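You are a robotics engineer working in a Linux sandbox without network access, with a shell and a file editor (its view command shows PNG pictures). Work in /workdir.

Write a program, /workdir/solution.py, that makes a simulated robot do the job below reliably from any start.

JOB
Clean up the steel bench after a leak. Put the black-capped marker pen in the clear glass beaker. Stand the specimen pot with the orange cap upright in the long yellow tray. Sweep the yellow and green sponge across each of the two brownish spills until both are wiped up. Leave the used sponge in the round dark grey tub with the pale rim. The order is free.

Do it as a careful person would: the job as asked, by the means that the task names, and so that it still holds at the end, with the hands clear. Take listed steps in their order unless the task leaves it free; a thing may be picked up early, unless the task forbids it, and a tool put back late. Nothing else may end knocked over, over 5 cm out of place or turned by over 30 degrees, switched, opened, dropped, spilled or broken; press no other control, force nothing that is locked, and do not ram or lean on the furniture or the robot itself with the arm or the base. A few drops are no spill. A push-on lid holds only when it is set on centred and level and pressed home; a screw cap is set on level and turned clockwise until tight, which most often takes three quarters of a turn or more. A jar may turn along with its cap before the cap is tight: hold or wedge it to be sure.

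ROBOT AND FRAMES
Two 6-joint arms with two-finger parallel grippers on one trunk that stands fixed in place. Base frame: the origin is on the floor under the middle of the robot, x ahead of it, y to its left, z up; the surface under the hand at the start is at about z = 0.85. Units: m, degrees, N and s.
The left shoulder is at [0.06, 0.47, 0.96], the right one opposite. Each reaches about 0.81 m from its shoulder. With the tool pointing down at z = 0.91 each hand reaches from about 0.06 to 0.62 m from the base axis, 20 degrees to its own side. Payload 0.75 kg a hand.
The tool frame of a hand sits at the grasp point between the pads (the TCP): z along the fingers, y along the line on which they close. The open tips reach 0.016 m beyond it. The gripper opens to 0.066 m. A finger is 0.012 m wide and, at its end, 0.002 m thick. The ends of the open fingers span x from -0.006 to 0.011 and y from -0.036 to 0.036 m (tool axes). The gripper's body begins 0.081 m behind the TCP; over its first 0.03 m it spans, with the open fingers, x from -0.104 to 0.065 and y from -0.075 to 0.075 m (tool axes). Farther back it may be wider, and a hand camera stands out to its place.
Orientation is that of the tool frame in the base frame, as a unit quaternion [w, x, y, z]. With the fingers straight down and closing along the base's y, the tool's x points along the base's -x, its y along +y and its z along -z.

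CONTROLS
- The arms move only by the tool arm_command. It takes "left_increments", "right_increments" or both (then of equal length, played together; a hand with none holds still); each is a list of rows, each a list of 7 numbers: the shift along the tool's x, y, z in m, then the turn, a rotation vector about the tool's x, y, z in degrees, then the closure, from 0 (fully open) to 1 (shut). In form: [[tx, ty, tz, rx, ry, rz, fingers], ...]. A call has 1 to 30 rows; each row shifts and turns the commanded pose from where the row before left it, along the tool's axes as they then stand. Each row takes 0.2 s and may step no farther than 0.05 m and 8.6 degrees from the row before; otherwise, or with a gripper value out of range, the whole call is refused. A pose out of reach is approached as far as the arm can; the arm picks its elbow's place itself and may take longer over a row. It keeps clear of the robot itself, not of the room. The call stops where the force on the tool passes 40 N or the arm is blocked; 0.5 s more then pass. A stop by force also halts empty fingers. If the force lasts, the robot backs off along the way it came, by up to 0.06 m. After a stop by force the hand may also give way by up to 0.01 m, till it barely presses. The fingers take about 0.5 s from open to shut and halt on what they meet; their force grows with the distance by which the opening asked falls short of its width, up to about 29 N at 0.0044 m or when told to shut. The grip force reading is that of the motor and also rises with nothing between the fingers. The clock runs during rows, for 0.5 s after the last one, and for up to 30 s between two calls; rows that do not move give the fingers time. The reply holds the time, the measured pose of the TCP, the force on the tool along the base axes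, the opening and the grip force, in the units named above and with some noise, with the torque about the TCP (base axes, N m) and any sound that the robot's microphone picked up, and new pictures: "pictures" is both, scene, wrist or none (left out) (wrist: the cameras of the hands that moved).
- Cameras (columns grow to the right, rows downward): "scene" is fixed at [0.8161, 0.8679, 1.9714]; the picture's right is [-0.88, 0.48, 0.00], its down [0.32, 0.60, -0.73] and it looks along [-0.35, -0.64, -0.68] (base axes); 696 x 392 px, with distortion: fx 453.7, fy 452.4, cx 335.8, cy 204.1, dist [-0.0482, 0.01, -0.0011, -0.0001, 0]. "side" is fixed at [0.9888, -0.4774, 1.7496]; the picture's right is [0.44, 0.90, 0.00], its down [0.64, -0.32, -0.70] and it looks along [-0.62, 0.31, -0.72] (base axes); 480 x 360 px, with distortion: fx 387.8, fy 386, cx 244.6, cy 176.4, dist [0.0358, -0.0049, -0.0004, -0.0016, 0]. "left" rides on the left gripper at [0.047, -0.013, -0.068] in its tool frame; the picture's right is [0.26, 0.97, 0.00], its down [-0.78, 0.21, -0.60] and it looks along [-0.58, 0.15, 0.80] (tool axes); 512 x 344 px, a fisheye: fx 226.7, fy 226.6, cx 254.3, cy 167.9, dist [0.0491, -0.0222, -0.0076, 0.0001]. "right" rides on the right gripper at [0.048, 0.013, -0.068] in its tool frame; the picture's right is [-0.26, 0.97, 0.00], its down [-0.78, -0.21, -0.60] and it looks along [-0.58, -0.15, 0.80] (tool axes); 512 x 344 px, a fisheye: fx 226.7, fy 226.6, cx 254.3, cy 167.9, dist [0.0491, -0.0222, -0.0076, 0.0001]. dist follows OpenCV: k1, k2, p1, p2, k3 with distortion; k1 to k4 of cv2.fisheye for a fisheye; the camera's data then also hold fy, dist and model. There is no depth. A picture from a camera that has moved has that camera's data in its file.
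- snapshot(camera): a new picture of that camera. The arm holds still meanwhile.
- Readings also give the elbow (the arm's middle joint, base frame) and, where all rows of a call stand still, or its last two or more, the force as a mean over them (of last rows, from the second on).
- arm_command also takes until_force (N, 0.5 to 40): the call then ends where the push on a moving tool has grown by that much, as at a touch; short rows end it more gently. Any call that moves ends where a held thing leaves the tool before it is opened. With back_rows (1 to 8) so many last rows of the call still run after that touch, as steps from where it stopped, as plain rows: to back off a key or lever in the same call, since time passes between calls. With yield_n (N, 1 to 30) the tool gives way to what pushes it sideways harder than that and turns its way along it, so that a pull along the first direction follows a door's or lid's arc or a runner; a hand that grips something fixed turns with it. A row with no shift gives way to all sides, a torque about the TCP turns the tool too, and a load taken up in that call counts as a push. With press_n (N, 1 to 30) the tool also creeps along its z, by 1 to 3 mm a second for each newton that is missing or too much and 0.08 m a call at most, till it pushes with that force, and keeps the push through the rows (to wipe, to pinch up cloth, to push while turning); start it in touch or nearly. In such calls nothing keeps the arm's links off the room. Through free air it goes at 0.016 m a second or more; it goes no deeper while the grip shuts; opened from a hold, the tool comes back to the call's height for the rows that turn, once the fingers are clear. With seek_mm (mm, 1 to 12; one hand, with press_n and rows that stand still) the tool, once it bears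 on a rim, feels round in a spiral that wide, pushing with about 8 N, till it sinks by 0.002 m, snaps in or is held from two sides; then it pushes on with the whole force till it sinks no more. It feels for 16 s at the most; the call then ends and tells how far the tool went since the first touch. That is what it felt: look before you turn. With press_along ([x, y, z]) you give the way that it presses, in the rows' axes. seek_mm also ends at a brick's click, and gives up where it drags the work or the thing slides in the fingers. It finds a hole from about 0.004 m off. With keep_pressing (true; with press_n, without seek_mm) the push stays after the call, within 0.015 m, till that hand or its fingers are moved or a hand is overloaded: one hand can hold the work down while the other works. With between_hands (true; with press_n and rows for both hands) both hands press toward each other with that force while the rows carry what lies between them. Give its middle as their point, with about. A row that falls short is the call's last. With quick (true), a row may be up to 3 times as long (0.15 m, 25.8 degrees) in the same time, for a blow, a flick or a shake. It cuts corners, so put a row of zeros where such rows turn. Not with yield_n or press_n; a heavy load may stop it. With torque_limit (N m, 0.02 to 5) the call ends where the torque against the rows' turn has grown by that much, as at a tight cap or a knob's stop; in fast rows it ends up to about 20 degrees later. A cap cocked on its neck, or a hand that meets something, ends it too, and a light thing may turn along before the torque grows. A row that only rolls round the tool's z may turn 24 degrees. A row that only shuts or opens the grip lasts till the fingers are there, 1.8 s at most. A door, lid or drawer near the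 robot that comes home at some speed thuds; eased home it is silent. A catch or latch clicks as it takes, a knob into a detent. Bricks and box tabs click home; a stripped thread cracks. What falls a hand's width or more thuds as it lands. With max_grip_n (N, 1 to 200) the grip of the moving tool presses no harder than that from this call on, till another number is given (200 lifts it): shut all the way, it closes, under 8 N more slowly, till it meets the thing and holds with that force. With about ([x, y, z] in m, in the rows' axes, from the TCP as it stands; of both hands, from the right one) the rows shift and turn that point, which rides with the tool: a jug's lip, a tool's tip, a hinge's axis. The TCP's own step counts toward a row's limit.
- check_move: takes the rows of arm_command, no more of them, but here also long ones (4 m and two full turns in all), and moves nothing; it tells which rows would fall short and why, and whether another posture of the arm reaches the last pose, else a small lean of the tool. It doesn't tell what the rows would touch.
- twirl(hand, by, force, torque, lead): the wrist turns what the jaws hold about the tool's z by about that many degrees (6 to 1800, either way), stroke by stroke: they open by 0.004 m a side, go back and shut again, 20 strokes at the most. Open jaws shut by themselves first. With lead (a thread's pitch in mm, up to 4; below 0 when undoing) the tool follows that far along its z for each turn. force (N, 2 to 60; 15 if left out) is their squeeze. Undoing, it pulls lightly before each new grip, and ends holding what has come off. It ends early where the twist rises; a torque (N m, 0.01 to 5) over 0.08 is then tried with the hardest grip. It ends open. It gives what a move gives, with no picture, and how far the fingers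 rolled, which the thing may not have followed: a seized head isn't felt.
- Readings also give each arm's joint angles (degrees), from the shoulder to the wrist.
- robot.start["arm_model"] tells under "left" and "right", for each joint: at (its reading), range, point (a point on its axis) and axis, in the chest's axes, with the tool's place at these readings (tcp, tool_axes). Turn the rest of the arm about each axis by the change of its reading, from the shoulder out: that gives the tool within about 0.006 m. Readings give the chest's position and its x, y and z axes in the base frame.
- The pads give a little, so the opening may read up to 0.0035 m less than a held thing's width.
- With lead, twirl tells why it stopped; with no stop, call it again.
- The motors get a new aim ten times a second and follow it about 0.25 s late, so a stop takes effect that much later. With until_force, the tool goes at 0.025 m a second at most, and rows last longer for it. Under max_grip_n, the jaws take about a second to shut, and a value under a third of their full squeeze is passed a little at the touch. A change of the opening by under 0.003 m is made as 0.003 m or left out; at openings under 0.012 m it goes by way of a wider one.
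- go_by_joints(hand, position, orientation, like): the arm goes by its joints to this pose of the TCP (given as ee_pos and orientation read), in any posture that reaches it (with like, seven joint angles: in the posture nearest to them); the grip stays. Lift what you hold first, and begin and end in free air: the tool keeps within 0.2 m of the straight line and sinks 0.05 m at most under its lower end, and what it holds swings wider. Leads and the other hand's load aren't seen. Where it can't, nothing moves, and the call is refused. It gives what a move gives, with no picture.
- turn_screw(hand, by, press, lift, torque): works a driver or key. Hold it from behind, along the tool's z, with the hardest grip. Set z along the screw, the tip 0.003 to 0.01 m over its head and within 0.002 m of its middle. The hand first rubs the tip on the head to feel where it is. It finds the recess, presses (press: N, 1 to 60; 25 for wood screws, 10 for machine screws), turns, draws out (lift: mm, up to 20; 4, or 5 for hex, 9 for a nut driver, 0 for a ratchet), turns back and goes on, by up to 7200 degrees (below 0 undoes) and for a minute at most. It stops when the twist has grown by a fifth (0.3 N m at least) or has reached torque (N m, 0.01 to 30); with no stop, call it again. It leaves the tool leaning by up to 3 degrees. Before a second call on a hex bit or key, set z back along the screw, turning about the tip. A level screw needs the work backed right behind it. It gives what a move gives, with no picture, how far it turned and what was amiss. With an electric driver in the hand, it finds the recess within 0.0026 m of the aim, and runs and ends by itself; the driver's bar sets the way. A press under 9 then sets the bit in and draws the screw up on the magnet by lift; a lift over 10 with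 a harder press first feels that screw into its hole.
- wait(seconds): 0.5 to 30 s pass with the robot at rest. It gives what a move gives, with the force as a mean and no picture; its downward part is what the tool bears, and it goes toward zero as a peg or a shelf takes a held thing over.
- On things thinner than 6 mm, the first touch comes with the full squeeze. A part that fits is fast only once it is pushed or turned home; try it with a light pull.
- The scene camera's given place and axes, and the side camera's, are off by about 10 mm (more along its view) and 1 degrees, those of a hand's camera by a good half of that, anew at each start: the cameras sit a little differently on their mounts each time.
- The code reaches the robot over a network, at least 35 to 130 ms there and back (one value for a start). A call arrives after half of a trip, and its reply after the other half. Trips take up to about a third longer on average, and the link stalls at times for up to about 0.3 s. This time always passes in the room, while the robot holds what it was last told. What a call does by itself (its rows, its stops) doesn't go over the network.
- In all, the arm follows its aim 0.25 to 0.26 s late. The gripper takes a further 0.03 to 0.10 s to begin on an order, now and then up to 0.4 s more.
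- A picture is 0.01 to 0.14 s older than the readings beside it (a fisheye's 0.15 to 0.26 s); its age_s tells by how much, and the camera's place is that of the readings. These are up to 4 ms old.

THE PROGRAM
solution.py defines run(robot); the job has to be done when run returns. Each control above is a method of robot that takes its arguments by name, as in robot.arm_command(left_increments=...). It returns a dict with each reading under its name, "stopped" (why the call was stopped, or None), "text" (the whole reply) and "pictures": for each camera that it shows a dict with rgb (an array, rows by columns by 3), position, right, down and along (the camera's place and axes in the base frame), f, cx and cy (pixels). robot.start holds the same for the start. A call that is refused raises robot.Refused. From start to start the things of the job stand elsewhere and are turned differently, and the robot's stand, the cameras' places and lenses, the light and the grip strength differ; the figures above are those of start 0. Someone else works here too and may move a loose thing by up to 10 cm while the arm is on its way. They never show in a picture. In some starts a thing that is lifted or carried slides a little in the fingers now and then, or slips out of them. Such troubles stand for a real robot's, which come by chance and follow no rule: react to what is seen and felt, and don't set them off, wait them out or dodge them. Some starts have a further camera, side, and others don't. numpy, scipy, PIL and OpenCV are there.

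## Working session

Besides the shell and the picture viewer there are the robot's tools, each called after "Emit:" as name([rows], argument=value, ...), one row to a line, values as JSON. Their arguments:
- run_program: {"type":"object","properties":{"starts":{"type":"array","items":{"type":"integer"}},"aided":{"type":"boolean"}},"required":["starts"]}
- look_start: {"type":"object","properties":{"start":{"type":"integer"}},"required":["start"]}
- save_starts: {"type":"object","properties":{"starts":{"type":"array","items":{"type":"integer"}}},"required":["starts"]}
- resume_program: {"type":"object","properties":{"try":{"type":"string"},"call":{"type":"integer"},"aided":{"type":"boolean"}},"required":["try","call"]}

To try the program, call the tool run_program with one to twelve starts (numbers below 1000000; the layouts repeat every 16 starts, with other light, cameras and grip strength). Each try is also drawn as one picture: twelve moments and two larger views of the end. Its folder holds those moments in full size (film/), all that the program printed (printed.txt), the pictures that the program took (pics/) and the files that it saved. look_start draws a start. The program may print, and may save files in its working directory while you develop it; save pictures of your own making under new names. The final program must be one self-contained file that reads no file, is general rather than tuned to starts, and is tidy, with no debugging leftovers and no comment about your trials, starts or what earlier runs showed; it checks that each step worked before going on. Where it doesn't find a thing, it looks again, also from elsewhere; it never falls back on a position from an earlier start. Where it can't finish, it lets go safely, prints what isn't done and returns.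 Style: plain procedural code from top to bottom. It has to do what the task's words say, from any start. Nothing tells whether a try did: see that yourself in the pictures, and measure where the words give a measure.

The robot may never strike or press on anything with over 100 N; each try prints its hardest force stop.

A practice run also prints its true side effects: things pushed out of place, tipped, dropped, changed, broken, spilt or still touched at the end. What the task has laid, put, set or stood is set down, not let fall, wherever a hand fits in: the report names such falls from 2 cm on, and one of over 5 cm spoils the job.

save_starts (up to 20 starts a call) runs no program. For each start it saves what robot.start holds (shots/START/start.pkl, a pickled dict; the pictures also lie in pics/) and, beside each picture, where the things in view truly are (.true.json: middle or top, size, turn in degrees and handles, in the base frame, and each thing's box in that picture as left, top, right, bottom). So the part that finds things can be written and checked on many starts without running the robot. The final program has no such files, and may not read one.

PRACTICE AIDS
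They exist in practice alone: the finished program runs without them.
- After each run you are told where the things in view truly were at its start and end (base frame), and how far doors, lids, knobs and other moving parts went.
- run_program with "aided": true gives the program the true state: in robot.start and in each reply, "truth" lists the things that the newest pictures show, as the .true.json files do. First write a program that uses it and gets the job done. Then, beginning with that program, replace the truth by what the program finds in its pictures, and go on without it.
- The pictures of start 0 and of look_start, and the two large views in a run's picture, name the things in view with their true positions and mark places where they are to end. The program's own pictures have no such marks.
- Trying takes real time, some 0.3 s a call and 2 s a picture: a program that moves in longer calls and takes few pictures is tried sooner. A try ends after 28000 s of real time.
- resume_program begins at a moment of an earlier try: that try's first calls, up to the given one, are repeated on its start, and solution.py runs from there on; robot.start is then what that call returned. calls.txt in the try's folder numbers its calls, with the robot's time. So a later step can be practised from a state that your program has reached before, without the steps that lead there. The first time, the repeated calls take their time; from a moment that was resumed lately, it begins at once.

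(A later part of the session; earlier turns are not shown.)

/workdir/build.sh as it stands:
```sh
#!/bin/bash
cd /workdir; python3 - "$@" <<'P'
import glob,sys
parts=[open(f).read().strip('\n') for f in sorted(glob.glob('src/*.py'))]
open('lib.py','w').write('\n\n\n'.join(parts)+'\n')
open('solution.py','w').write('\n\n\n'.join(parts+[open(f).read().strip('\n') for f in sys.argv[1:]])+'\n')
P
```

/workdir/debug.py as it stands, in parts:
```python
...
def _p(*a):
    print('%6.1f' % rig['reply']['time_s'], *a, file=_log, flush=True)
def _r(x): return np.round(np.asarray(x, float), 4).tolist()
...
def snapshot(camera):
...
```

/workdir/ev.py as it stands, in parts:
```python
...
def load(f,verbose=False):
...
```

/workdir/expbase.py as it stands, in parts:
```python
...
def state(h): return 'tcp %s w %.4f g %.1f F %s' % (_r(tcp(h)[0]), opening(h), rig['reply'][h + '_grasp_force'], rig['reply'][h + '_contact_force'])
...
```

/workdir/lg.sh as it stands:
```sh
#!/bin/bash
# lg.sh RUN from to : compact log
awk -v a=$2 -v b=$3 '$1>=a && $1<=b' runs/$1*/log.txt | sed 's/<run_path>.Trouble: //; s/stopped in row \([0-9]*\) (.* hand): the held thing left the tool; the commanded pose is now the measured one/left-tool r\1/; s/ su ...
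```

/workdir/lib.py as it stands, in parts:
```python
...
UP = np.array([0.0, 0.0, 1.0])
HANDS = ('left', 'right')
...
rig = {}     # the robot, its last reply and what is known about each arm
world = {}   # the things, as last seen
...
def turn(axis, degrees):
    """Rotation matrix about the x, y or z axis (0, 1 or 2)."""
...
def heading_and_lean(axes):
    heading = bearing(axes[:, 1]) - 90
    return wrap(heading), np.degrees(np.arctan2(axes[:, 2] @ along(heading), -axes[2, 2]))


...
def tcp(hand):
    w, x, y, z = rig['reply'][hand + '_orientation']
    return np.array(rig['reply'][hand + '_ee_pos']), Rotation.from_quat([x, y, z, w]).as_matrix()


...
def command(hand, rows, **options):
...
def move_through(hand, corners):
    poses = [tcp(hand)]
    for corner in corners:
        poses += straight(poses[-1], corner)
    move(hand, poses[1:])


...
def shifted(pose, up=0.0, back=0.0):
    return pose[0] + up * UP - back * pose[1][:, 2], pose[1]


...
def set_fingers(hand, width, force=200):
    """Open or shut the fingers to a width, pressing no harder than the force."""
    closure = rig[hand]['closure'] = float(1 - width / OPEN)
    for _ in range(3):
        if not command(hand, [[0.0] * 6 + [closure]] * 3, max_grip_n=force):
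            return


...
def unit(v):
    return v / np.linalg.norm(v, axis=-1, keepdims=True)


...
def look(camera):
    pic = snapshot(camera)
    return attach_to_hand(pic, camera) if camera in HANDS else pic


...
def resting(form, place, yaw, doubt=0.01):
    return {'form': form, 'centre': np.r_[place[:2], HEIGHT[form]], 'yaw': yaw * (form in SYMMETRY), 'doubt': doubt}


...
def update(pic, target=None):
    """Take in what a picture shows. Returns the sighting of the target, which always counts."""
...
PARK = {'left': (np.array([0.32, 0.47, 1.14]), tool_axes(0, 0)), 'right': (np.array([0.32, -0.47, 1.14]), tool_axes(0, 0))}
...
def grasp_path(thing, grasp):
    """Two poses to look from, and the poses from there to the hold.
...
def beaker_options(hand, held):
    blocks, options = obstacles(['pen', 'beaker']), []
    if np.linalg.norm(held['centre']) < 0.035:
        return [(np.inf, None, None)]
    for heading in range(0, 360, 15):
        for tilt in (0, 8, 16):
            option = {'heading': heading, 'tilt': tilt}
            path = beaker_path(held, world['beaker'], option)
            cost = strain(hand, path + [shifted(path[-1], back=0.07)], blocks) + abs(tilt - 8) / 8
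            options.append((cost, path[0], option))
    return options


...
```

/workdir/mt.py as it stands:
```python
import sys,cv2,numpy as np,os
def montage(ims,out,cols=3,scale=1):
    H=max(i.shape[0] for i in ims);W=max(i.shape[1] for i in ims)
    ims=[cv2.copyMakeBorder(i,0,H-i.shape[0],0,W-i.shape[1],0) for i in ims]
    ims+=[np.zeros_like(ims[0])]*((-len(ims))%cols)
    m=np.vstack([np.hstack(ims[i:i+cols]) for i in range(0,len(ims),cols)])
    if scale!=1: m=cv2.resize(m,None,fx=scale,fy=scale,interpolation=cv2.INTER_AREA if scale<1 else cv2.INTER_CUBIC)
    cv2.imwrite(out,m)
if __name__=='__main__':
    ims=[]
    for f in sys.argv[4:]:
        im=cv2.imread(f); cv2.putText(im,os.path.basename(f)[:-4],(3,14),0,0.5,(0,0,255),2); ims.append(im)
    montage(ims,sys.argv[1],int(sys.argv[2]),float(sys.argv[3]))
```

```bash
cd /workdir; for s in 1 3 4 6 9 12; do echo == $s; W=170 ./lg.sh 015_start$s/ 0 999 2>/dev/null | head -0;  W=400 ./lg.sh "015_start$s/." 0 0 2>/dev/null | head -0; awk '/ pic /{p=$3} /CYCLE|lifted|BACK|TROUBLE|chose .*side|WIPE/{print $0 " p" p}' runs/015_start$s/log.txt | sed "s/<run_path>.Trouble: //; s/\([0-9]\.[0-9][0-9][0-9]\)[0-9]*/\1/g; s/ F \[[^]]*\]//; s/, None)\]//; s/\[(//; s/, /,/g; s/'//g; s/shift: 0.0,//; s/,cost: [0-9.]*//" | tr -s ' ' | grep -v CYCLE | cut -c1-110; done
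```

```text
== 1
 10.9 chose {turn: 180,lean: 20,side: 1} cost 0.9 p1
 26.3 lifted tcp [0.365,0.171,0.917] w 0.039 g 7.2 [0.367,0.173,0.909] p4
 42.0 BACK tcp [0.364,0.127,0.908] w 0.065 g 0.0 [0.376,0.126,0.866] p5
 46.0 chose {turn: 0,lean: 0,side: -1} cost 1.3 p5
 61.1 lifted tcp [0.390,0.132,0.922] w 0.039 g 6.2 [0.388,0.134,0.907] p8
 61.1 WIPE left [0.443,0.007] 4156 p8
 74.0 BACK tcp [0.375,0.118,0.914] w 0.065 g 0.0 [0.374,0.12,0.866] p10
 78.3 chose {turn: 0,lean: 28,side: 1} cost 8.7 p10
 98.4 lifted tcp [0.361,0.111,0.916] w 0.039 g 7.5 [0.364,0.111,0.911] p14
 112.6 BACK tcp [0.374,0.139,0.901] w 0.065 g 0.1 [0.377,0.123,0.866] p15
 116.7 chose {turn: 0,lean: 10,side: -1} cost 0.7 p15
 136.7 lifted tcp [0.395,0.120,0.920] w 0.039 g 6.4 [0.394,0.123,0.907] p19
 149.5 BACK tcp [0.370,0.126,0.910] w 0.065 g 0.1 [0.374,0.122,0.866] p20
 153.4 chose {turn: 0,lean: 28,side: 1} cost 0.7 p20
 168.9 lifted tcp [0.362,0.112,0.917] w 0.039 g 8.0 [0.364,0.113,0.911] p23
 168.9 WIPE left [0.443,0.007] 4156 p23
 213.3 BACK tcp [0.374,0.140,0.904] w 0.065 g 0.1 [0.378,0.12,0.866] p25
 216.9 chose {turn: 0,lean: 20,side: -1} cost 0.0 p25
 234.4 lifted tcp [0.393,0.119,0.922] w 0.039 g 6.3 [0.393,0.122,0.908] p28
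 247.2 BACK tcp [0.365,0.129,0.912] w 0.065 g 0.0 [0.373,0.123,0.866] p29
 250.8 chose {turn: 0,lean: 10,side: 1} cost 0.7 p29
 266.8 lifted tcp [0.361,0.113,0.916] w 0.039 g 7.6 [0.364,0.113,0.91] p32
 281.1 BACK tcp [0.369,0.245,0.903] w 0.065 g 0.1 [0.375,0.238,0.87] p33
== 3
 11.1 chose {turn: 0,lean: 20,side: 1} cost 0.1 p1
 30.5 lifted tcp [0.345,0.150,0.921] w 0.039 g 6.8 [0.342,0.15,0.91] p5
 48.5 BACK tcp [0.269,0.160,0.905] w 0.066 g 0.0 [0.277,0.147,0.866] p6
 52.8 chose {turn: 0,lean: 0,side: -1} cost 1.3 p6
 74.7 lifted tcp [0.295,0.154,0.923] w 0.039 g 7.1 [0.294,0.151,0.914] p10
 74.7 WIPE left [0.354,0.013] 3984 p10
 114.8 BACK tcp [0.278,0.147,0.908] w 0.065 g 0.1 [0.274,0.145,0.878] p12
 119.0 chose {turn: 0,lean: 20,side: 1} cost 20.3 p12
 120.0 TROUBLE the sponge is not where it was p13
 159.1 TROUBLE the sponge is nowhere to be seen p24
 186.6 TROUBLE the sponge is nowhere to be seen p31
 213.7 TROUBLE the sponge is nowhere to be seen p38
 241.4 TROUBLE the sponge is nowhere to be seen p45
== 4
 15.9 chose {turn: 180,lean: 20,side: 1} cost 2.5 p1
 33.0 lifted tcp [0.418,0.072,0.931] w 0.039 g 6.4 [0.42,0.069,0.919] p4
 46.6 BACK tcp [0.415,0.067,0.911] w 0.065 g 0.1 [0.425,0.063,0.873] p5
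 50.5 chose {turn: 0,lean: 10,side: -1} cost 10.7 p5
 98.2 TROUBLE the hand does not come to rest over the sponge p11
 101.4 TROUBLE no room for the left hand to work in p11
 104.6 TROUBLE no room for the left hand to work in p11
 107.8 TROUBLE no room for the left hand to work in p11
 109.5 TROUBLE no room for the left hand to work in p11
 111.4 TROUBLE no room for the left hand to work in p11
== 6
 9.9 chose {turn: 0,lean: 20,side: 1} cost 0.0 p1
 32.4 lifted tcp [0.297,0.133,0.909] w 0.039 g 7.5 [0.299,0.123,0.908] p5
 50.5 BACK tcp [0.269,0.160,0.902] w 0.066 g 0.1 [0.274,0.143,0.866] p6
 55.2 chose {turn: 0,lean: 0,side: -1} cost 1.3 p6
 81.5 lifted tcp [0.285,0.160,0.924] w 0.039 g 5.8 [0.292,0.154,0.908] p10
 81.5 WIPE left [0.325,-0.004] 4460 p10
 130.4 BACK tcp [0.277,0.149,0.905] w 0.066 g 0.1 [0.282,0.141,0.866] p12
 134.8 chose {turn: 0,lean: 20,side: 1} cost 17.3 p12
 155.2 lifted tcp [0.269,0.132,0.922] w 0.038 g 5.7 [0.267,0.128,0.906] p16
 168.0 BACK tcp [0.271,0.163,0.911] w 0.066 g 0.2 [0.273,0.146,0.866] p17
 172.0 chose {turn: 0,lean: 10,side: -1} cost 0.7 p17
 190.5 TROUBLE the fingers missed the sponge p20
 207.5 chose {turn: 180,lean: 28,side: 1} cost 0.5 p24
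 240.8 TROUBLE the hand does not come to rest over the sponge p30
 244.8 chose {turn: 180,lean: 20,side: -1} cost 0.0 p30
 265.9 lifted tcp [0.285,0.151,0.937] w 0.016 g 11.6 [0.282,0.162,0.927] p34
 282.3 BACK tcp [0.273,0.153,0.920] w 0.066 g 0.0 [0.271,0.147,0.882] p35
 286.3 chose {turn: 0,lean: 10,side: 1} cost 0.7 p35
 305.5 lifted tcp [0.268,0.150,0.932] w 0.016 g 11.5 [0.269,0.147,0.925] p39
 320.4 BACK tcp [0.272,0.151,0.925] w 0.065 g 0.0 [0.278,0.143,0.882] p40
== 9
 10.2 chose {turn: 180,lean: 20,side: -1} cost 5.0 p1
 29.8 lifted tcp [0.319,0.245,0.923] w 0.036 g 7.2 [0.322,0.233,0.912] p5
 43.9 BACK tcp [0.269,0.218,0.910] w 0.065 g 0.1 [0.275,0.195,0.866] p6
 47.8 chose {turn: 0,lean: 0,side: -1} cost 1.3 p6
 69.8 lifted tcp [0.289,0.213,0.923] w 0.036 g 7.7 [0.293,0.203,0.912] p10
 69.8 WIPE left [0.322,0.059] 4340 p10
 110.0 BACK tcp [0.277,0.205,0.911] w 0.065 g 0.0 [0.281,0.196,0.866] p12
 113.5 chose {turn: 0,lean: 10,side: 1} cost 26.7 p12
 134.1 lifted tcp [0.270,0.183,0.929] w 0.037 g 5.3 [0.27,0.176,0.907] p16
 146.6 BACK tcp [0.274,0.218,0.913] w 0.065 g 0.1 [0.271,0.202,0.866] p17
 149.9 chose {turn: 0,lean: 10,side: -1} cost 0.7 p17
 172.3 lifted tcp [0.287,0.223,0.921] w 0.037 g 7.7 [0.289,0.213,0.912] p21
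 186.0 BACK tcp [0.273,0.212,0.907] w 0.065 g 0.1 [0.281,0.202,0.873] p22
 189.5 chose {turn: 0,lean: 20,side: 1} cost 8.0 p22
 210.1 lifted tcp [0.283,0.200,0.930] w 0.036 g 5.8 [0.283,0.191,0.913] p26
 210.1 WIPE left [0.322,0.059] 4340 p26
 248.8 BACK tcp [0.267,0.221,0.905] w 0.065 g 0.1 [0.273,0.202,0.866] p28
 252.1 chose {turn: 0,lean: 20,side: 1} cost 5.0 p28
 274.3 lifted tcp [0.263,0.193,0.932] w 0.037 g 5.5 [0.261,0.185,0.912] p32
 286.4 BACK tcp [0.271,0.217,0.916] w 0.065 g 0.1 [0.263,0.199,0.866] p33
 290.1 chose {turn: 0,lean: 10,side: 1} cost 0.7 p33
 310.6 lifted tcp [0.251,0.189,0.932] w 0.036 g 5.3 [0.251,0.182,0.912] p37
 321.4 BACK tcp [0.274,0.215,0.919] w 0.065 g 0.0 [0.277,0.203,0.866] p38
== 12
 11.3 chose {turn: 180,lean: 20,side: 1} cost 0.0 p1
 32.1 lifted tcp [0.301,0.268,0.933] w 0.037 g 6.7 [0.304,0.275,0.912] p5
 53.5 BACK tcp [0.333,0.319,0.909] w 0.066 g 0.1 [0.339,0.325,0.866] p6
 57.8 chose {turn: 0,lean: 0,side: -1} cost 1.3 p6
 79.8 lifted tcp [0.326,0.309,0.932] w 0.037 g 5.2 [0.334,0.314,0.911] p10
 79.8 WIPE left [0.373,0.038] 4644 p10
 123.7 BACK tcp [0.325,0.327,0.910] w 0.066 g 0.1 [0.328,0.323,0.871] p12
 128.1 chose {turn: 0,lean: 28,side: 1} cost 14.0 p12
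 149.9 lifted tcp [0.323,0.31,0.935] w 0.037 g 5.7 [0.321,0.317,0.91] p16
 169.5 BACK tcp [0.316,0.314,0.904] w 0.065 g 0.7 [0.321,0.298,0.898] p17
 179.8 chose {turn: 180,lean: 10,side: -1} cost 1.3 p17
 180.9 TROUBLE the sponge is not where it was p18
 221.6 TROUBLE the sponge is nowhere to be seen p29
```

```bash
cd /workdir; python3 pv.py plain x0.8 015_start12 16 17 18 015_start3 11 12 13 015_start4 5 6 11; ./lg.sh 015_start4 40 100; ./lg.sh 015_start6 168 245
```

```text
 41.1 lower True at [0.425,0.059,0.874] goal [0.424,0.060,0.848] F [0.7,-1.2,10.9]
 44.2 fingers left (0.066,) 0.065 0.1
 44.2 opened tcp [0.426,0.059,0.874] w 0.065 g 0.1 F [3.6,-2.5,0.5] [([0.426,0.057,0.866],None)]
 46.6 BACK tcp [0.415,0.067,0.911] w 0.065 g 0.1 F [12.1,-13,-3.9] [([0.425,0.063,0.873],None)] (p5)
 48.1 CYCLE 1 sponge [([0.421,0.073,0.93],None)]
 48.1 PICK left sponge [0.426,0.058,0.882] yaw -48 10.7
 49.5 fingers left (0.066,) 0.065 0.1
 49.5 go left [0.425,0.081,0.984] hl [-48,10]
 50.5 chose {'turn': 0,'lean': 10,'shift': 0,'side': -1,'cost': 0.666} cost 10.7
 51.6 update sponge [0.452,0.093,0.880] yaw 136 sup 1.00 view 1.00 tcp [0.425,0.079,0.983] hl [-48,10] (p6)
 66.0 update sponge [0.454,0.094,0.884] yaw 136 sup 1.00 view 0.90 tcp [0.462,0.099,0.918] hl [146,13] (p7)
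 73.1 update sponge [0.454,0.094,0.884] yaw 135 sup 1.00 view 0.95 tcp [0.463,0.100,0.920] hl [142,12] (p8)
 79.8 update sponge [0.454,0.095,0.884] yaw 135 sup 1.00 view 0.93 tcp [0.461,0.099,0.910] hl [142,14] (p9)
 86.1 update sponge [0.454,0.095,0.884] yaw 135 sup 1.00 view 0.88 tcp [0.460,0.098,0.914] hl [142,13] (p10)
 92.8 update sponge [0.454,0.095,0.884] yaw 135 sup 1.00 view 0.88 tcp [0.459,0.097,0.917] hl [142,13] (p11)
 98.2 TROUBLE the hand does not come to rest over the sponge
 100.0 CYCLE 2 sponge [([0.455,0.094,0.866],None)]
 100.0 PICK left sponge [0.454,0.095,0.884] yaw 135 sup 1.00 view 0.88 14.1
 168.0 BACK tcp [0.271,0.163,0.911] w 0.066 g 0.2 F [0.8,-3.3,-9] [([0.273,0.146,0.866],None)] (p17)
 169.6 CYCLE 3 sponge [([0.273,0.146,0.866],None)]
 169.6 PICK left sponge [0.276,0.150,0.882] yaw -56 0.7
 171.0 fingers left (0.066,) 0.066 0.1
 171.0 go left [0.279,0.173,0.984] hl [-56,10]
 172.0 chose {'turn': 0,'lean': 10,'shift': 0,'side': -1,'cost': 0.666} cost 0.7
 173.1 update sponge [0.264,0.147,0.880] yaw -62 sup 1.00 view 0.95 tcp [0.281,0.173,0.987] hl [-56,10] (p18)
 178.4 update sponge [0.271,0.158,0.875] yaw -61 sup 1.00 view 0.91 tcp [0.251,0.139,0.912] hl [-62,11] (p19)
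 182.7 update sponge [0.271,0.157,0.876] yaw -61 sup 1.00 view 1.00 tcp [0.259,0.150,0.908] hl [-61,10] (p20)
 190.5 fingers left (0.038,200) 0.038 1.3
 190.5 TROUBLE the fingers missed the sponge
 192.8 fingers left (0.066,) 0.064 0.0
 195.0 FIND sponge
 195.0 go left [0.281,0.163,1.09] hl [-54,0]
 196.3 chose None cost 3.5
 197.4 go left [0.211,0.260,1.057] hl [-54,30] (p21)
 199.3 chose None cost 4.4
 203.0 agree sponge [0.276,0.158,0.915] yaw 104 1.3s (p24)
 203.0 CYCLE 4 sponge on edge [([0.283,0.162,0.882],None)]
 203.0 PICK left sponge [0.276,0.158,0.915] yaw 104 0.5
 205.9 fingers left (0.066,) 0.066 0.1
 205.9 go left [0.266,0.198,0.998] hl [-76,28]
 207.5 chose {'turn': 180,'lean': 28,'shift': 0,'side': 1,'cost': 0.533} cost 0.5
 208.6 update sponge [0.285,0.154,0.906] yaw 104 sup 0.81 view 0.91 tcp [0.265,0.198,0.997] hl [-76,28] (p25)
 216.0 update sponge [0.287,0.161,0.914] yaw 105 sup 0.83 view 0.81 tcp [0.281,0.166,0.936] hl [-76,28] (p26)
 220.5 update sponge [0.287,0.157,0.915] yaw 105 sup 0.78 view 0.84 tcp [0.285,0.175,0.943] hl [-75,28] (p27)
 226.2 update sponge [0.283,0.168,0.916] yaw 106 sup 0.97 view 0.72 tcp [0.283,0.169,0.945] hl [-75,28] (p28)
 230.8 update sponge [0.29,0.154,0.910] yaw 105 sup 0.82 view 0.95 tcp [0.279,0.182,0.945] hl [-74,28] (p29)
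 236.4 update sponge [0.287,0.160,0.915] yaw 106 sup 0.80 view 0.75 tcp [0.286,0.166,0.940] hl [-75,28] (p30)
 240.8 TROUBLE the hand does not come to rest over the sponge
 242.4 CYCLE 5 sponge on edge [([0.283,0.162,0.882],None)]
 242.4 PICK left sponge [0.287,0.160,0.915] yaw 106 sup 0.80 view 0.75 0.0
 243.8 fingers left (0.066,) 0.066 0.0
 243.8 go left [0.279,0.188,1.003] hl [-74,20]
 244.8 chose {'turn': 180,'lean': 20,'shift': 0,'side': -1,'cost': 0.0} cost 0.0
```

View /workdir/v/a.png

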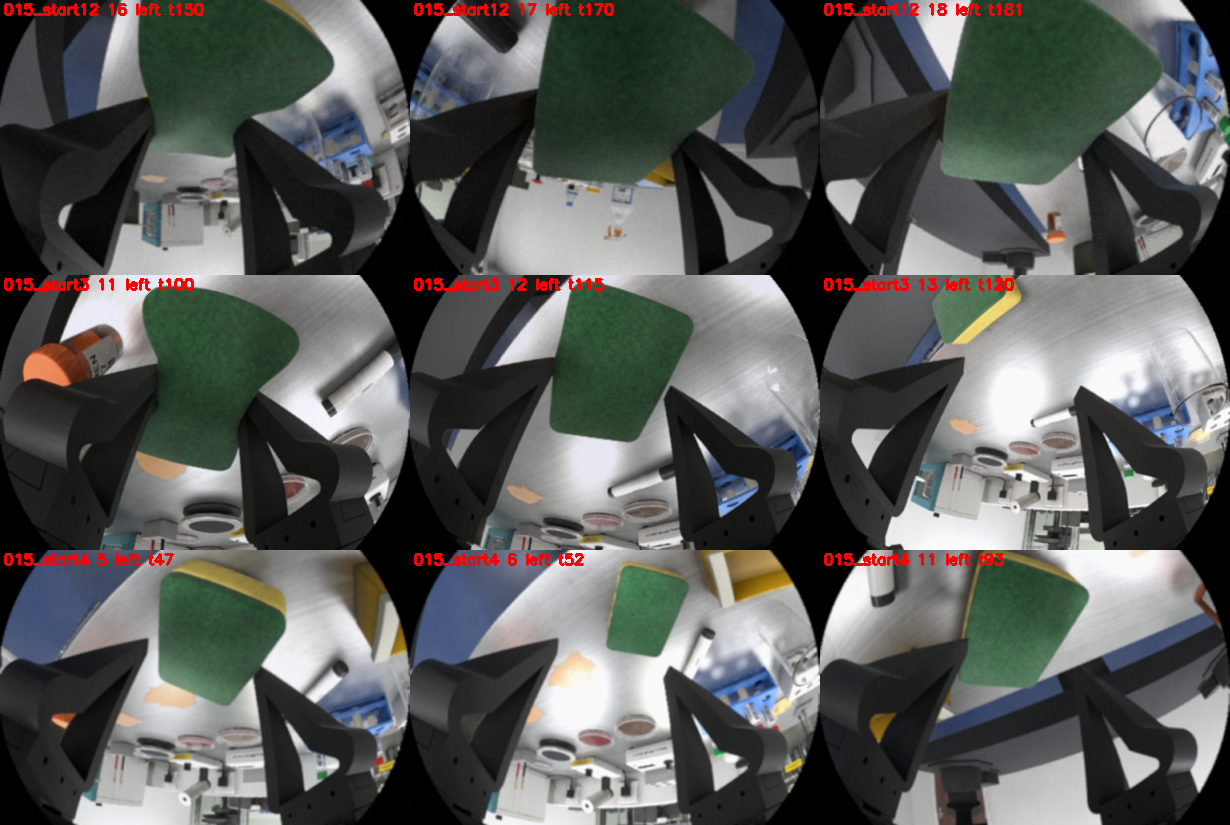

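```bash
cd /workdir; awk '$0 ~ / 4[2-5]\.[0-9]/' runs/015_start4/calls.txt | cut -c1-150 | head; head -3 runs/015_start4/calls.txt | cut -c1-150; grep -h opened runs/015_start3/log.txt runs/015_start12/log.txt | cut -c1-100; grep -E " 11[1-3]\.[0-9]" runs/015_start3/calls.txt | cut -c1-120;  grep -E " 16[5-7]\.[0-9]" runs/015_start12/calls.txt | cut -c1-120
```

```text
36 44.2 s arm_command
37 44.3 s snapshot
38 45.5 s arm_command
1 3.9 s arm_command
2 7.7 s arm_command
3 8.8 s wait
  46.1   opened tcp [0.2767, 0.1484, 0.8682] w 0.0660 g 0.0 F [-1.2, -0.6, 5.7] [([0.277, 0.147, 0.8
 112.4   opened tcp [0.2772, 0.1474, 0.8676] w 0.0657 g 0.0 F [-1.2, 0.9, 3.6] [([0.274, 0.145, 0.86
  51.1   opened tcp [0.3269, 0.331, 0.8698] w 0.0660 g 0.1 F [-0.8, 0.8, 4.4] [([0.337, 0.326, 0.866
 121.2   opened tcp [0.3244, 0.3277, 0.8693] w 0.0660 g 0.0 F [0.3, -0.6, 5.2] [([0.329, 0.322, 0.86
 167.1   opened tcp [0.3258, 0.3316, 0.87] w 0.0657 g 0.8 F [0.6, -0.3, 7.2] [([0.329, 0.315, 0.87],
102 111.0 s arm_command
103 112.4 s arm_command
104 112.5 s snapshot
105 113.7 s arm_command
144 165.7 s arm_command
145 167.1 s arm_command
146 167.2 s snapshot
```

```bash
cd /workdir; cat >> expbase.py <<'EOF'
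def bare(robot):
    rig.update(robot=robot, reply=robot.start, shunned=[], chosen=PARK['left'], surveys=0)
    for hand in HANDS:
        rig[hand] = {'lag': np.array([0, -0.3, -0.2, 0, -0.4, 0]), 'closure': 0.0, 'held': None, 'mount': (np.zeros(3), np.eye(3)), 'measured': False}
    world.clear(); world.update(spills=[], wiped=0)
def corners(h):
    r = rig['robot'].snapshot(camera='scene')
    place, axes = tcp(h)
    heading = heading_and_lean(axes)[0]
    for t in r['truth']:
        if t['name'] == 'sponge':
            c = np.array(t['corners'] + [t['centre']])
            return 'z %.3f top %.3f ' % (t['centre'][2], t['top_z']) + str(np.round(1000 * (c - place) @ turn(2, heading)).astype(int).tolist()).replace(' ', '')
EOF
cat > exp.py <<'EOF'
def experiment(robot):
    h = 'left'
    bare(robot)
    start = tcp(h)
    for k in range(9):
        _p(k, state(h)[:50], corners(h))
        if k in (0, 2, 4, 6, 8): look(h)
        move_through(h, [shifted(start, back=0.01 * (k + 1))])
EOF
./build.sh debug.py expbase.py exp.py
```

```text
(no output)
```

Emit:
resume_program(try="015_start4", call=37, aided=true)

```text
start 4: the program ran to its end; ended at 59 s after 28 calls; force stops 0; side effects: sponge is still touched; sponge was laid on the spill, not wiped over it; picture: runs/016_start4/film.png
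truly, at the start (base frame, m): marker pen middle [0.574, 0.113, 0.859], turned -39.0 degrees; lab beaker middle [0.555, 0.263, 0.897], turned 62.0 degrees; specimen pot middle [0.405, -0.13, 0.884], turned 90.0 degrees; drip tray top [0.455, 0.293, 0.854], turned 87.0 degrees; sponge middle [0.425, 0.084, 0.866]; waste tub middle [0.488, -0.411, 0.92], turned 79.0 degrees; pot cap middle [0.405, -0.13, 0.915], turned 90.0 degrees; yellow drip tray middle [0.455, 0.292, 0.871], turned 87.0 degrees
truly, at the end (base frame, m): marker pen middle [0.574, 0.113, 0.859], turned -39.0 degrees; lab beaker middle [0.555, 0.263, 0.897], turned 62.0 degrees; specimen pot middle [0.405, -0.13, 0.884], turned 90.0 degrees; drip tray top [0.455, 0.293, 0.854], turned 87.0 degrees; sponge middle [0.417, 0.079, 0.918]; waste tub middle [0.488, -0.411, 0.92], turned 79.0 degrees; pot cap middle [0.405, -0.13, 0.915], turned 90.0 degrees; yellow drip tray middle [0.455, 0.292, 0.871], turned 87.0 degrees; tube cap middle [0.667, 0.152, 0.948], turned -99.0 degrees; sample tube middle [0.667, 0.152, 0.903], turned -99.0 degrees; tube cap middle [0.667, 0.188, 0.948], turned -110.0 degrees; sample tube middle [0.667, 0.188, 0.903], turned -110.0 degrees; tube cap middle [0.703, 0.116, 0.948], turned -66.0 degrees; sample tube middle [0.703, 0.116, 0.903], turned -66.0 degrees; blue tube rack middle [0.685, 0.17, 0.875], turned -90.0 degrees; tube cap middle [0.703, 0.188, 0.948], turned -77.0 degrees
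```

```bash
cd /workdir; grep -v pic runs/016_start4/log.txt | cut -c1-190; python3 pv.py plain x0.8 016_start4 0 1 2 3 4
```

```text
  44.3 0 tcp [0.426, 0.0594, 0.8749] w 0.0656 g 0.1 F [3.1, z 0.866 top 0.882 [[-43,-31,-22],[47,-32,-22],[48,27,-8],[-42,29,4],[2,-2,-9]]
  46.5 1 tcp [0.4229, 0.0618, 0.8768] w 0.0656 g 0.1 F [9.8 z 0.866 top 0.882 [[-39,-32,2],[51,-31,-24],[50,29,-24],[-39,29,-10],[6,-1,-11]]
  47.7 2 tcp [0.4196, 0.0648, 0.8948] w 0.0656 g 0.1 F [13. z 0.866 top 0.882 [[-35,-31,-42],[55,-30,-42],[55,29,-42],[-35,28,-16],[9,-1,-29]]
  49.9 3 tcp [0.4177, 0.0667, 0.9035] w 0.0656 g 0.1 F [11. z 0.870 top 0.889 [[-36,-30,-25],[54,-31,-25],[54,32,-42],[-36,33,-42],[10,1,-33]]
  50.8 4 tcp [0.417, 0.0697, 0.9134] w 0.0656 g 0.0 F [8.2, z 0.875 top 0.899 [[-32,-31,-34],[57,-25,-36],[53,40,-43],[-36,34,-41],[11,4,-38]]
  53.1 5 tcp [0.4141, 0.0739, 0.9208] w 0.0656 g 0.1 F [13. z 0.880 top 0.906 [[-30,-30,-40],[60,-22,-41],[54,43,-42],[-36,35,-41],[12,7,-41]]
  54.0 6 tcp [0.4094, 0.0751, 0.9304] w 0.0656 g 0.0 F [0.8 z 0.890 top 0.916 [[-31,-30,-38],[58,-23,-41],[53,42,-42],[-36,34,-40],[11,6,-40]]
  56.2 7 tcp [0.4092, 0.0795, 0.9393] w 0.0656 g 0.1 F [11. z 0.898 top 0.925 [[-31,-30,-39],[58,-21,-42],[52,43,-42],[-37,36,-40],[10,7,-41]]
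  57.1 8 tcp [0.4069, 0.0808, 0.949] w 0.0656 g 0.1 F [0.8, z 0.909 top 0.935 [[-31,-30,-39],[58,-22,-41],[52,43,-42],[-36,35,-40],[11,6,-40]]
```

View /workdir/v/a.png

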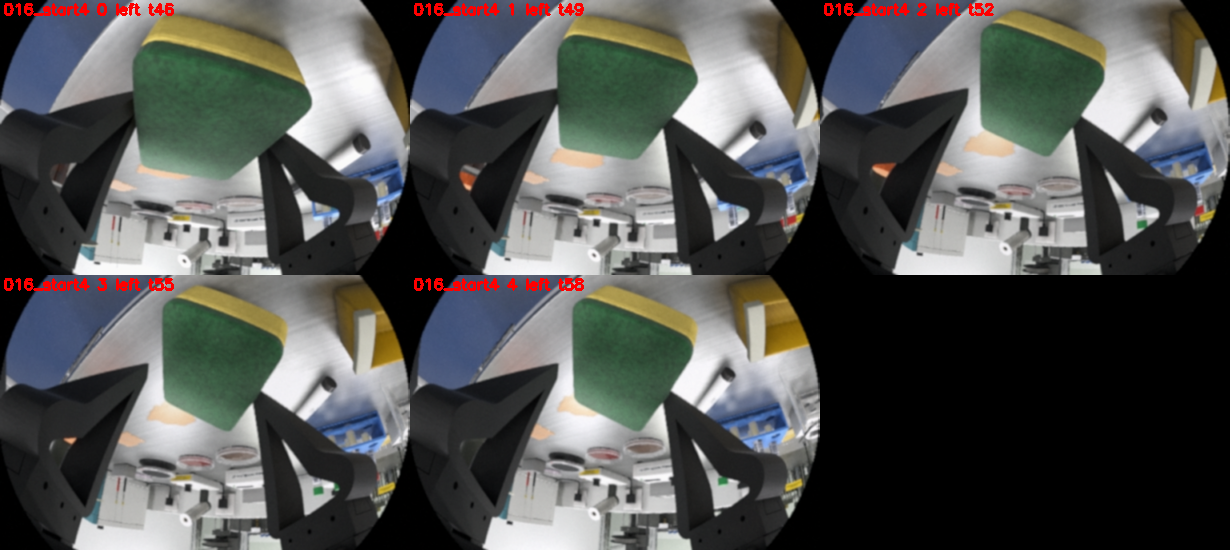

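```bash
cd /workdir; cat > exp.py <<'EOF'
def experiment(robot):
    h = 'left'
    bare(robot)
    _p(state(h)[:50], corners(h))
    up = tcp(h)[1].T @ UP
    back = unit(up - [0, 0, 1])
    command(h, [[*(0.09 * back), 0, 0, 0, 0], [0.0] * 7], quick=True)
    _p(state(h)[:50], corners(h))
    rig['reply'] = robot.wait(seconds=1)
    _p(state(h)[:50], corners(h))
    print(open('log.txt').read())
EOF
./build.sh debug.py expbase.py exp.py
```

```text
(no output)
```

Emit:
resume_program(try="015_start4", call=37, aided=true)

```text
start 4: the program ran to its end; ended at 47 s after 5 calls; force stops 0; side effects: sponge was laid on the spill, not wiped over it; picture: runs/017_start4/film.png
truly, at the start (base frame, m): marker pen middle [0.574, 0.113, 0.859], turned -39.0 degrees; lab beaker middle [0.555, 0.263, 0.897], turned 62.0 degrees; specimen pot middle [0.405, -0.13, 0.884], turned 90.0 degrees; drip tray top [0.455, 0.293, 0.854], turned 87.0 degrees; sponge middle [0.425, 0.084, 0.866]; waste tub middle [0.488, -0.411, 0.92], turned 79.0 degrees; pot cap middle [0.405, -0.13, 0.915], turned 90.0 degrees; yellow drip tray middle [0.455, 0.292, 0.871], turned 87.0 degrees
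truly, at the end (base frame, m): marker pen middle [0.574, 0.113, 0.859], turned -39.0 degrees; lab beaker middle [0.555, 0.263, 0.897], turned 62.0 degrees; specimen pot middle [0.405, -0.13, 0.884], turned 90.0 degrees; drip tray top [0.455, 0.293, 0.854], turned 87.0 degrees; sponge middle [0.426, 0.057, 0.866]; waste tub middle [0.488, -0.411, 0.92], turned 79.0 degrees; pot cap middle [0.405, -0.13, 0.915], turned 90.0 degrees; yellow drip tray middle [0.455, 0.292, 0.871], turned 87.0 degrees; tube cap middle [0.667, 0.152, 0.948], turned -99.0 degrees; sample tube middle [0.667, 0.152, 0.903], turned -99.0 degrees; tube cap middle [0.667, 0.188, 0.948], turned -110.0 degrees; sample tube middle [0.667, 0.188, 0.903], turned -110.0 degrees; tube cap middle [0.703, 0.116, 0.948], turned -66.0 degrees; sample tube middle [0.703, 0.116, 0.903], turned -66.0 degrees; blue tube rack middle [0.685, 0.17, 0.875], turned -90.0 degrees; petri dish lid middle [0.685, -0.035, 0.861], turned -65.0 degrees
  44.3 tcp [0.426, 0.0594, 0.8749] w 0.0656 g 0.1 F [3.1, z 0.866 top 0.882 [[-43,-31,-22],[47,-32,-22],[48,27,-8],[-42,29,4],[2,-2,-9]]
  45.4 tcp [0.4131, 0.0712, 0.9399] w 0.0656 g 0.1 F [-0. z 0.866 top 0.882 [[-27,-29,-87],[63,-32,-87],[65,29,-87],[-24,31,-73],[19,0,-74]]
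  47.1 tcp [0.4128, 0.0709, 0.9409] w 0.0656 g 0.1 F [0.4 z 0.866 top 0.882 [[-27,-28,-88],[63,-31,-88],[65,29,-88],[-24,32,-74],[19,1,-75]]
```

Emit:
resume_program(try="015_start3", call=104, aided=true)

```text
start 3: the program ran to its end; ended at 115 s after 5 calls; force stops 0; side effects: none; picture: runs/018_start3/film.png
truly, at the start (base frame, m): marker pen middle [0.431, 0.082, 0.859], turned 92.0 degrees; lab beaker middle [0.374, 0.286, 0.897], turned -47.0 degrees; specimen pot middle [0.255, -0.08, 0.884], turned 90.0 degrees; drip tray top [0.329, 0.488, 0.854], turned 95.0 degrees; sponge middle [0.327, 0.156, 0.866]; waste tub middle [0.325, -0.476, 0.92], turned 172.0 degrees; wire loop middle [0.531, -0.422, 0.96], turned 90.0 degrees; tube cap middle [0.517, 0.202, 0.948], turned -99.0 degrees; tube cap middle [0.517, 0.238, 0.948], turned -110.0 degrees; wire loop middle [0.531, -0.378, 0.96], turned 90.0 degrees; tube cap middle [0.553, 0.166, 0.948], turned -66.0 degrees; tube cap middle [0.553, 0.238, 0.948], turned -77.0 degrees; tube cap middle [0.553, 0.274, 0.948], turned -88.0 degrees; incubator switch middle [0.6, -0.65, 1.111], turned to 0.0 degrees (shut 0.0, open 90.0); sample tube middle [0.517, 0.202, 0.903], turned -99.0 degrees; sample tube middle [0.517, 0.238, 0.903], turned -110.0 degrees
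truly, at the end (base frame, m): marker pen middle [0.431, 0.082, 0.859], turned 92.0 degrees; lab beaker middle [0.374, 0.286, 0.897], turned -47.0 degrees; specimen pot middle [0.255, -0.08, 0.884], turned 90.0 degrees; drip tray top [0.329, 0.488, 0.854], turned 95.0 degrees; sponge middle [0.274, 0.145, 0.866]; waste tub middle [0.325, -0.476, 0.92], turned 172.0 degrees; pot cap middle [0.255, -0.08, 0.915], turned 90.0 degrees; tube cap middle [0.517, 0.202, 0.948], turned -99.0 degrees; sample tube middle [0.517, 0.202, 0.903], turned -99.0 degrees; tube cap middle [0.517, 0.238, 0.948], turned -110.0 degrees; sample tube middle [0.517, 0.238, 0.903], turned -110.0 degrees; tube cap middle [0.553, 0.166, 0.948], turned -66.0 degrees; blue tube rack middle [0.535, 0.22, 0.875], turned -90.0 degrees; sample tube middle [0.553, 0.166, 0.903], turned -66.0 degrees; tube cap middle [0.553, 0.238, 0.948], turned -77.0 degrees; sample tube middle [0.553, 0.238, 0.903], turned -77.0 degrees
truly, parts that move: incubator switch turns from 0 (shut) to 90 (open) degrees: 0 at the start, 0 to 0 on the way, 0 at the end; turntable disc turns from 0 (shut) to 360 (open) degrees: 0 at the start, 0 to 0 on the way, 0 at the end
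 112.5 tcp [0.2774, 0.1473, 0.8673] w 0.0657 g 0.0 F [0.2 z 0.866 top 0.882 [[-44,-35,-14],[46,-33,-14],[44,27,12],[-46,25,12],[0,-4,-1]]
 113.6 tcp [0.2763, 0.1484, 0.9422] w 0.0657 g 0.1 F [0.3 z 0.866 top 0.882 [[-43,-34,-75],[47,-33,-63],[45,27,-89],[-44,26,-63],[2,-4,-76]]
 115.3 tcp [0.2766, 0.1484, 0.9432] w 0.0657 g 0.0 F [1.5 z 0.866 top 0.882 [[-43,-34,-76],[47,-34,-64],[45,27,-90],[-44,26,-64],[1,-4,-77]]
```

Emit:
resume_program(try="015_start12", call=146, aided=true)

```text
start 12: the program ran to its end; ended at 170 s after 5 calls; force stops 0; side effects: sponge is still touched; picture: runs/019_start12/film.png
truly, at the start (base frame, m): marker pen middle [0.394, 0.204, 0.859], turned 90.0 degrees; lab beaker middle [0.475, 0.27, 0.897], turned 55.0 degrees; specimen pot middle [0.305, -0.03, 0.884], turned 90.0 degrees; drip tray top [0.353, 0.534, 0.854], turned -74.0 degrees; sponge middle [0.314, 0.276, 0.866]; waste tub middle [0.383, -0.422, 0.92], turned 24.0 degrees; pot cap middle [0.305, -0.03, 0.915], turned 90.0 degrees; tube cap middle [0.567, 0.252, 0.948], turned -99.0 degrees; tube cap middle [0.567, 0.288, 0.948], turned -110.0 degrees; wire loop middle [0.581, -0.372, 0.96], turned 90.0 degrees; incubator switch middle [0.65, -0.6, 1.111], turned to 0.0 degrees (shut 0.0, open 90.0); wire loop middle [0.581, -0.328, 0.96], turned 90.0 degrees; tube cap middle [0.603, 0.216, 0.948], turned -66.0 degrees; sample tube middle [0.567, 0.252, 0.903], turned -99.0 degrees; tube cap middle [0.603, 0.288, 0.948], turned -77.0 degrees; sample tube middle [0.567, 0.288, 0.903], turned -110.0 degrees
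truly, at the end (base frame, m): marker pen middle [0.394, 0.204, 0.859], turned 90.0 degrees; lab beaker middle [0.475, 0.27, 0.897], turned 55.0 degrees; specimen pot middle [0.305, -0.03, 0.884], turned 90.0 degrees; drip tray top [0.353, 0.534, 0.854], turned -74.0 degrees; sponge middle [0.319, 0.307, 0.93]; waste tub middle [0.383, -0.422, 0.92], turned 24.0 degrees; tube cap middle [0.567, 0.288, 0.948], turned -110.0 degrees; yellow drip tray middle [0.353, 0.535, 0.871], turned -74.0 degrees; sample tube middle [0.567, 0.288, 0.903], turned -110.0 degrees; tube cap middle [0.567, 0.252, 0.948], turned -99.0 degrees; sample tube middle [0.567, 0.252, 0.903], turned -99.0 degrees; blue tube rack middle [0.585, 0.27, 0.875], turned -90.0 degrees; tube cap middle [0.603, 0.324, 0.948], turned -88.0 degrees; tube cap middle [0.603, 0.288, 0.948], turned -77.0 degrees; sample tube middle [0.603, 0.324, 0.903], turned -88.0 degrees; sample tube middle [0.603, 0.288, 0.903], turned -77.0 degrees
truly, parts that move: incubator switch turns from 0 (shut) to 90 (open) degrees: 0 at the start, 0 to 0 on the way, 0 at the end; turntable disc turns from 0 (shut) to 360 (open) degrees: 0 at the start, 0 to 0 on the way, 0 at the end
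 167.2 tcp [0.3257, 0.3317, 0.8701] w 0.0657 g 1.3 F [0.1 z 0.870 top 0.891 [[-47,31,7],[-65,-31,-7],[22,-53,-7],[38,9,8],[-13,-11,0]]
 168.4 tcp [0.3106, 0.3175, 0.943] w 0.0657 g 0.3 F [0.0, z 0.929 top 0.979 [[-23,23,-42],[-27,-40,-47],[13,-48,25],[18,15,21],[-4,-12,-14]]
 170.1 tcp [0.3108, 0.3171, 0.9438] w 0.0657 g 0.3 F [1.9 z 0.930 top 0.980 [[-23,24,-42],[-27,-39,-48],[14,-47,24],[17,14,20],[-5,-12,-14]]
```

```bash
cd /workdir; ./lg.sh 015_start12 124 170; python3 pv.py x0.8 015_start12 13 15 16 015_start6 19 20 22  015_start6 26 28 29
```

```text
 125.2 CYCLE 2 sponge [([0.325,0.322,0.866],None)]
 125.2 PICK left sponge [0.325,0.329,0.882] yaw -63 14.0
 126.5 fingers left (0.066,) 0.066 0.1
 126.5 go left [0.288,0.369,0.972] hl [-63,28]
 128.1 chose {'turn': 0,'lean': 28,'shift': 0,'side': 1,'cost': 0.533} cost 14.0
 129.2 update sponge [0.330,0.310,0.890] yaw -67 sup 1.00 view 1.00 tcp [0.289,0.370,0.973] hl [-63,28] (p13)
 134.7 update sponge [0.331,0.316,0.892] yaw -65 sup 1.00 view 0.71 tcp [0.344,0.314,0.923] hl [-67,29] (p14)
 138.7 update sponge [0.332,0.315,0.892] yaw -65 sup 1.00 view 0.78 tcp [0.344,0.322,0.924] hl [-65,29] (p15)
 147.6 fingers left (0.038,200) 0.037 7.0 [1 stops]
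 149.9 lifted tcp [0.323,0.31,0.935] w 0.037 g 5.7 F [1.4,0.3,-10.2] [([0.321,0.317,0.91],None)] (p16)
 149.9 go left [0.324,0.329,0.921] hl [62,28]
 156.5 chose (array([0.324,0.329,0.876]),array([[-0.410,-0.884, 0.222],
 164.9 lower True at [0.326,0.330,0.870] goal [0.324,0.329,0.851] F [1.6,-1.2,17.5]
 167.1 fingers left (0.066,) 0.065 0.8
 167.1 opened tcp [0.325,0.331,0.87] w 0.065 g 0.8 F [0.6,-0.3,7.2] [([0.329,0.315,0.87],None)]
 169.5 BACK tcp [0.316,0.314,0.904] w 0.065 g 0.7 F [0.4,1.7,-9.3] [([0.321,0.298,0.898],None)] (p17)
```

View /workdir/v/a.png

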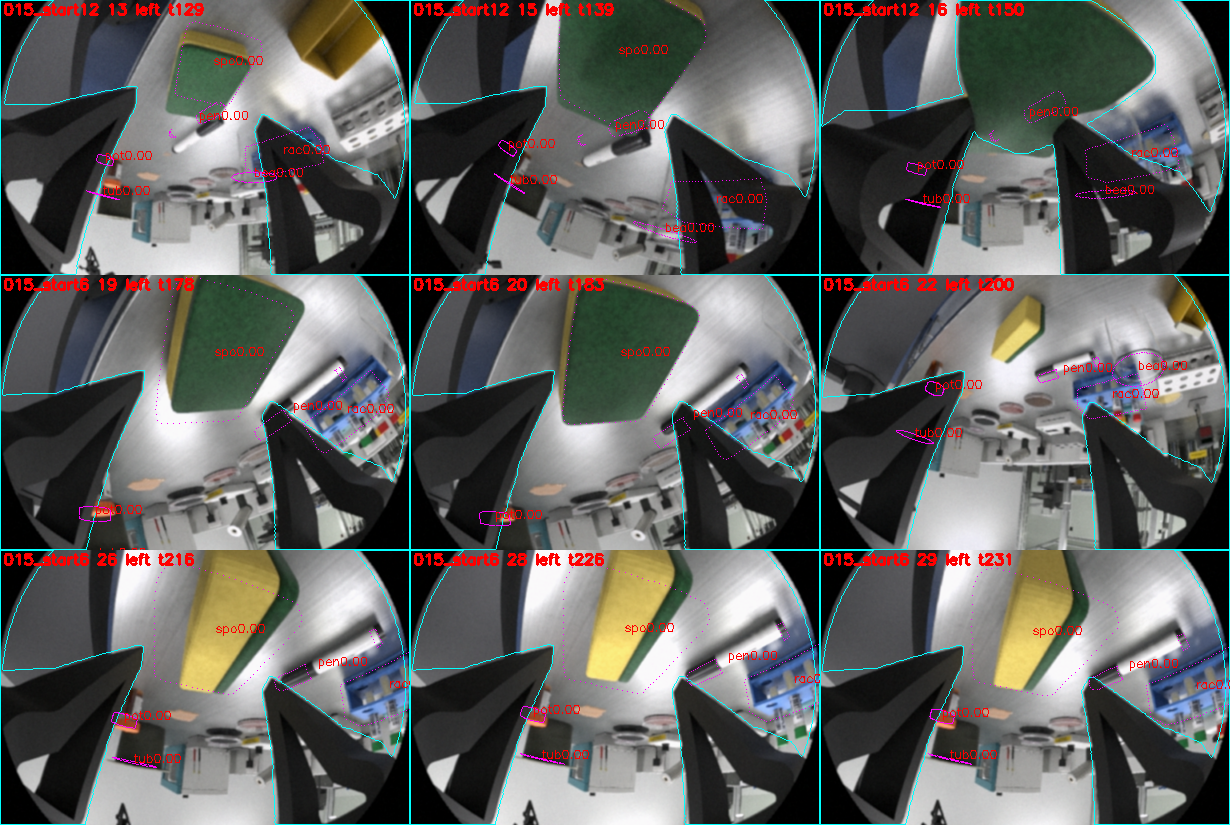

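```bash
cd /workdir; awk '$2>=182 && $2<=193' runs/015_start6/calls.txt | tr '\n' ';'; echo;  awk '$2>=138 && $2<=150' runs/015_start12/calls.txt | tr '\n' ';'
cat > exp.py <<'EOF'
def experiment(robot):
    h = 'left'
    bare(robot)
    R = pickle.load(open('/workdir/runs/015_start6/pics.pkl', 'rb'))[20]
    rig[h].update(R['arms'][h])
    thing = resting('sponge', [0.271, 0.157], -61); thing['centre'][2] = 0.876
    world['sponge'] = thing
    update(look(h), 'sponge')
    path = grasp_path(world['sponge'], {'turn': 0, 'lean': 10, 'shift': 0, 'side': -1})
    for corners_ in (path[2:3], path[3:4], path[4:6], path[6:]):
        move_through(h, corners_)
        _p(_r(1000 * (tcp(h)[0] - corners_[-1][0]) @ turn(2, -61)), corners(h))
        look(h)
    set_fingers(h, 0.038)
    _p(state(h)[:50], corners(h))
    look(h)
    print(open('log.txt').read())
EOF
./build.sh debug.py expbase.py exp.py
```

```text
166 182.7 s wait;167 182.9 s snapshot;168 186.0 s arm_command;169 186.8 s arm_command;170 188.2 s arm_command;171 189.1 s arm_command;172 190.5 s arm_command;173 191.3 s arm_command;174 192.8 s arm_command;
120 138.7 s wait;121 138.8 s snapshot;122 141.7 s arm_command;123 142.5 s arm_command;124 143.9 s arm_command;125 144.7 s arm_command;126 146.4 s arm_command;127 147.6 s arm_command;128 148.8 s arm_command;129 149.9 s wait;130 150.0 s snapshot;
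```

Emit:
resume_program(try="015_start6", call=165, aided=true)

```text
start 6: the program ran to its end; ended at 196 s after 22 calls; force stops 0; side effects: sponge is still touched; picture: runs/020_start6/film.png
truly, at the start (base frame, m): marker pen middle [0.419, 0.162, 0.859], turned -92.0 degrees; lab beaker middle [0.373, 0.305, 0.897], turned 41.0 degrees; specimen pot middle [0.255, -0.08, 0.884], turned 90.0 degrees; drip tray top [0.299, 0.473, 0.854], turned 144.0 degrees; sponge middle [0.292, 0.135, 0.866]; waste tub middle [0.324, -0.398, 0.92], turned -98.0 degrees; wire loop middle [0.531, -0.422, 0.96], turned 90.0 degrees; tube cap middle [0.517, 0.202, 0.948], turned -99.0 degrees; tube cap middle [0.517, 0.238, 0.948], turned -110.0 degrees; wire loop middle [0.531, -0.378, 0.96], turned 90.0 degrees; tube cap middle [0.553, 0.166, 0.948], turned -66.0 degrees; tube cap middle [0.553, 0.238, 0.948], turned -77.0 degrees; tube cap middle [0.553, 0.274, 0.948], turned -88.0 degrees; incubator switch middle [0.6, -0.65, 1.111], turned to 0.0 degrees (shut 0.0, open 90.0); sample tube middle [0.517, 0.202, 0.903], turned -99.0 degrees; sample tube middle [0.517, 0.238, 0.903], turned -110.0 degrees
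truly, at the end (base frame, m): marker pen middle [0.419, 0.162, 0.859], turned -92.0 degrees; lab beaker middle [0.373, 0.305, 0.897], turned 41.0 degrees; specimen pot middle [0.255, -0.08, 0.884], turned 90.0 degrees; drip tray top [0.299, 0.473, 0.854], turned 144.0 degrees; sponge middle [0.284, 0.154, 0.866]; waste tub middle [0.324, -0.398, 0.92], turned -98.0 degrees; sample tube middle [0.517, 0.202, 0.903], turned -99.0 degrees; pot cap middle [0.255, -0.08, 0.915], turned 90.0 degrees; sample tube middle [0.517, 0.238, 0.903], turned -110.0 degrees; tube cap middle [0.517, 0.202, 0.948], turned -99.0 degrees; blue tube rack middle [0.535, 0.22, 0.875], turned -90.0 degrees; tube cap middle [0.517, 0.238, 0.948], turned -110.0 degrees; sample tube middle [0.553, 0.166, 0.903], turned -66.0 degrees; tube cap middle [0.553, 0.166, 0.948], turned -66.0 degrees; sample tube middle [0.553, 0.238, 0.903], turned -77.0 degrees; petri dish lid middle [0.535, 0.015, 0.861], turned -65.0 degrees
truly, parts that move: incubator switch turns from 0 (shut) to 90 (open) degrees: 0 at the start, 0 to 0 on the way, 0 at the end; turntable disc turns from 0 (shut) to 360 (open) degrees: 0 at the start, 0 to 0 on the way, 0 at the end
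 182.8   pic 0 left
 182.8   update sponge [0.2711, 0.1574, 0.8765] yaw -61 sup 1.00 view 1.00 tcp [0.2596, 0.1508, 0.9089] hl [-61.0, 10.0]
 183.9 [1.6055, -0.6733, 1.5001] z 0.866 top 0.882 [[-38,-18,-17],[52,-20,-17],[53,40,-43],[-37,42,-17],[8,11,-30]]
 185.2   pic 1 left
 186.2 [0.4718, -0.5417, 0.5001] z 0.866 top 0.882 [[-36,-26,-42],[52,-31,-42],[56,29,-16],[-34,34,-16],[9,1,-29]]
 187.5   pic 2 left
 189.1 [-1.2188, 0.2634, 1.71] z 0.866 top 0.882 [[-39,-27,-33],[50,-39,-33],[58,20,-7],[-32,32,-7],[9,-3,-20]]
 190.4   pic 3 left
 191.4 [-1.7172, 0.2245, -1.59] z 0.866 top 0.882 [[-38,-28,-16],[51,-39,-16],[58,21,-16],[-31,31,10],[10,-4,-3]]
 192.6   pic 4 left
 194.2   fingers left (0.038,) 0.0398 8.3
 194.2 tcp [0.2836, 0.1648, 0.8676] w 0.0398 g 8.3 F [-3. z 0.866 top 0.883 [[-36,-31,-15],[50,-40,11],[57,21,-14],[-29,29,-14],[11,-5,-2]]
 195.5   pic 5 left
```

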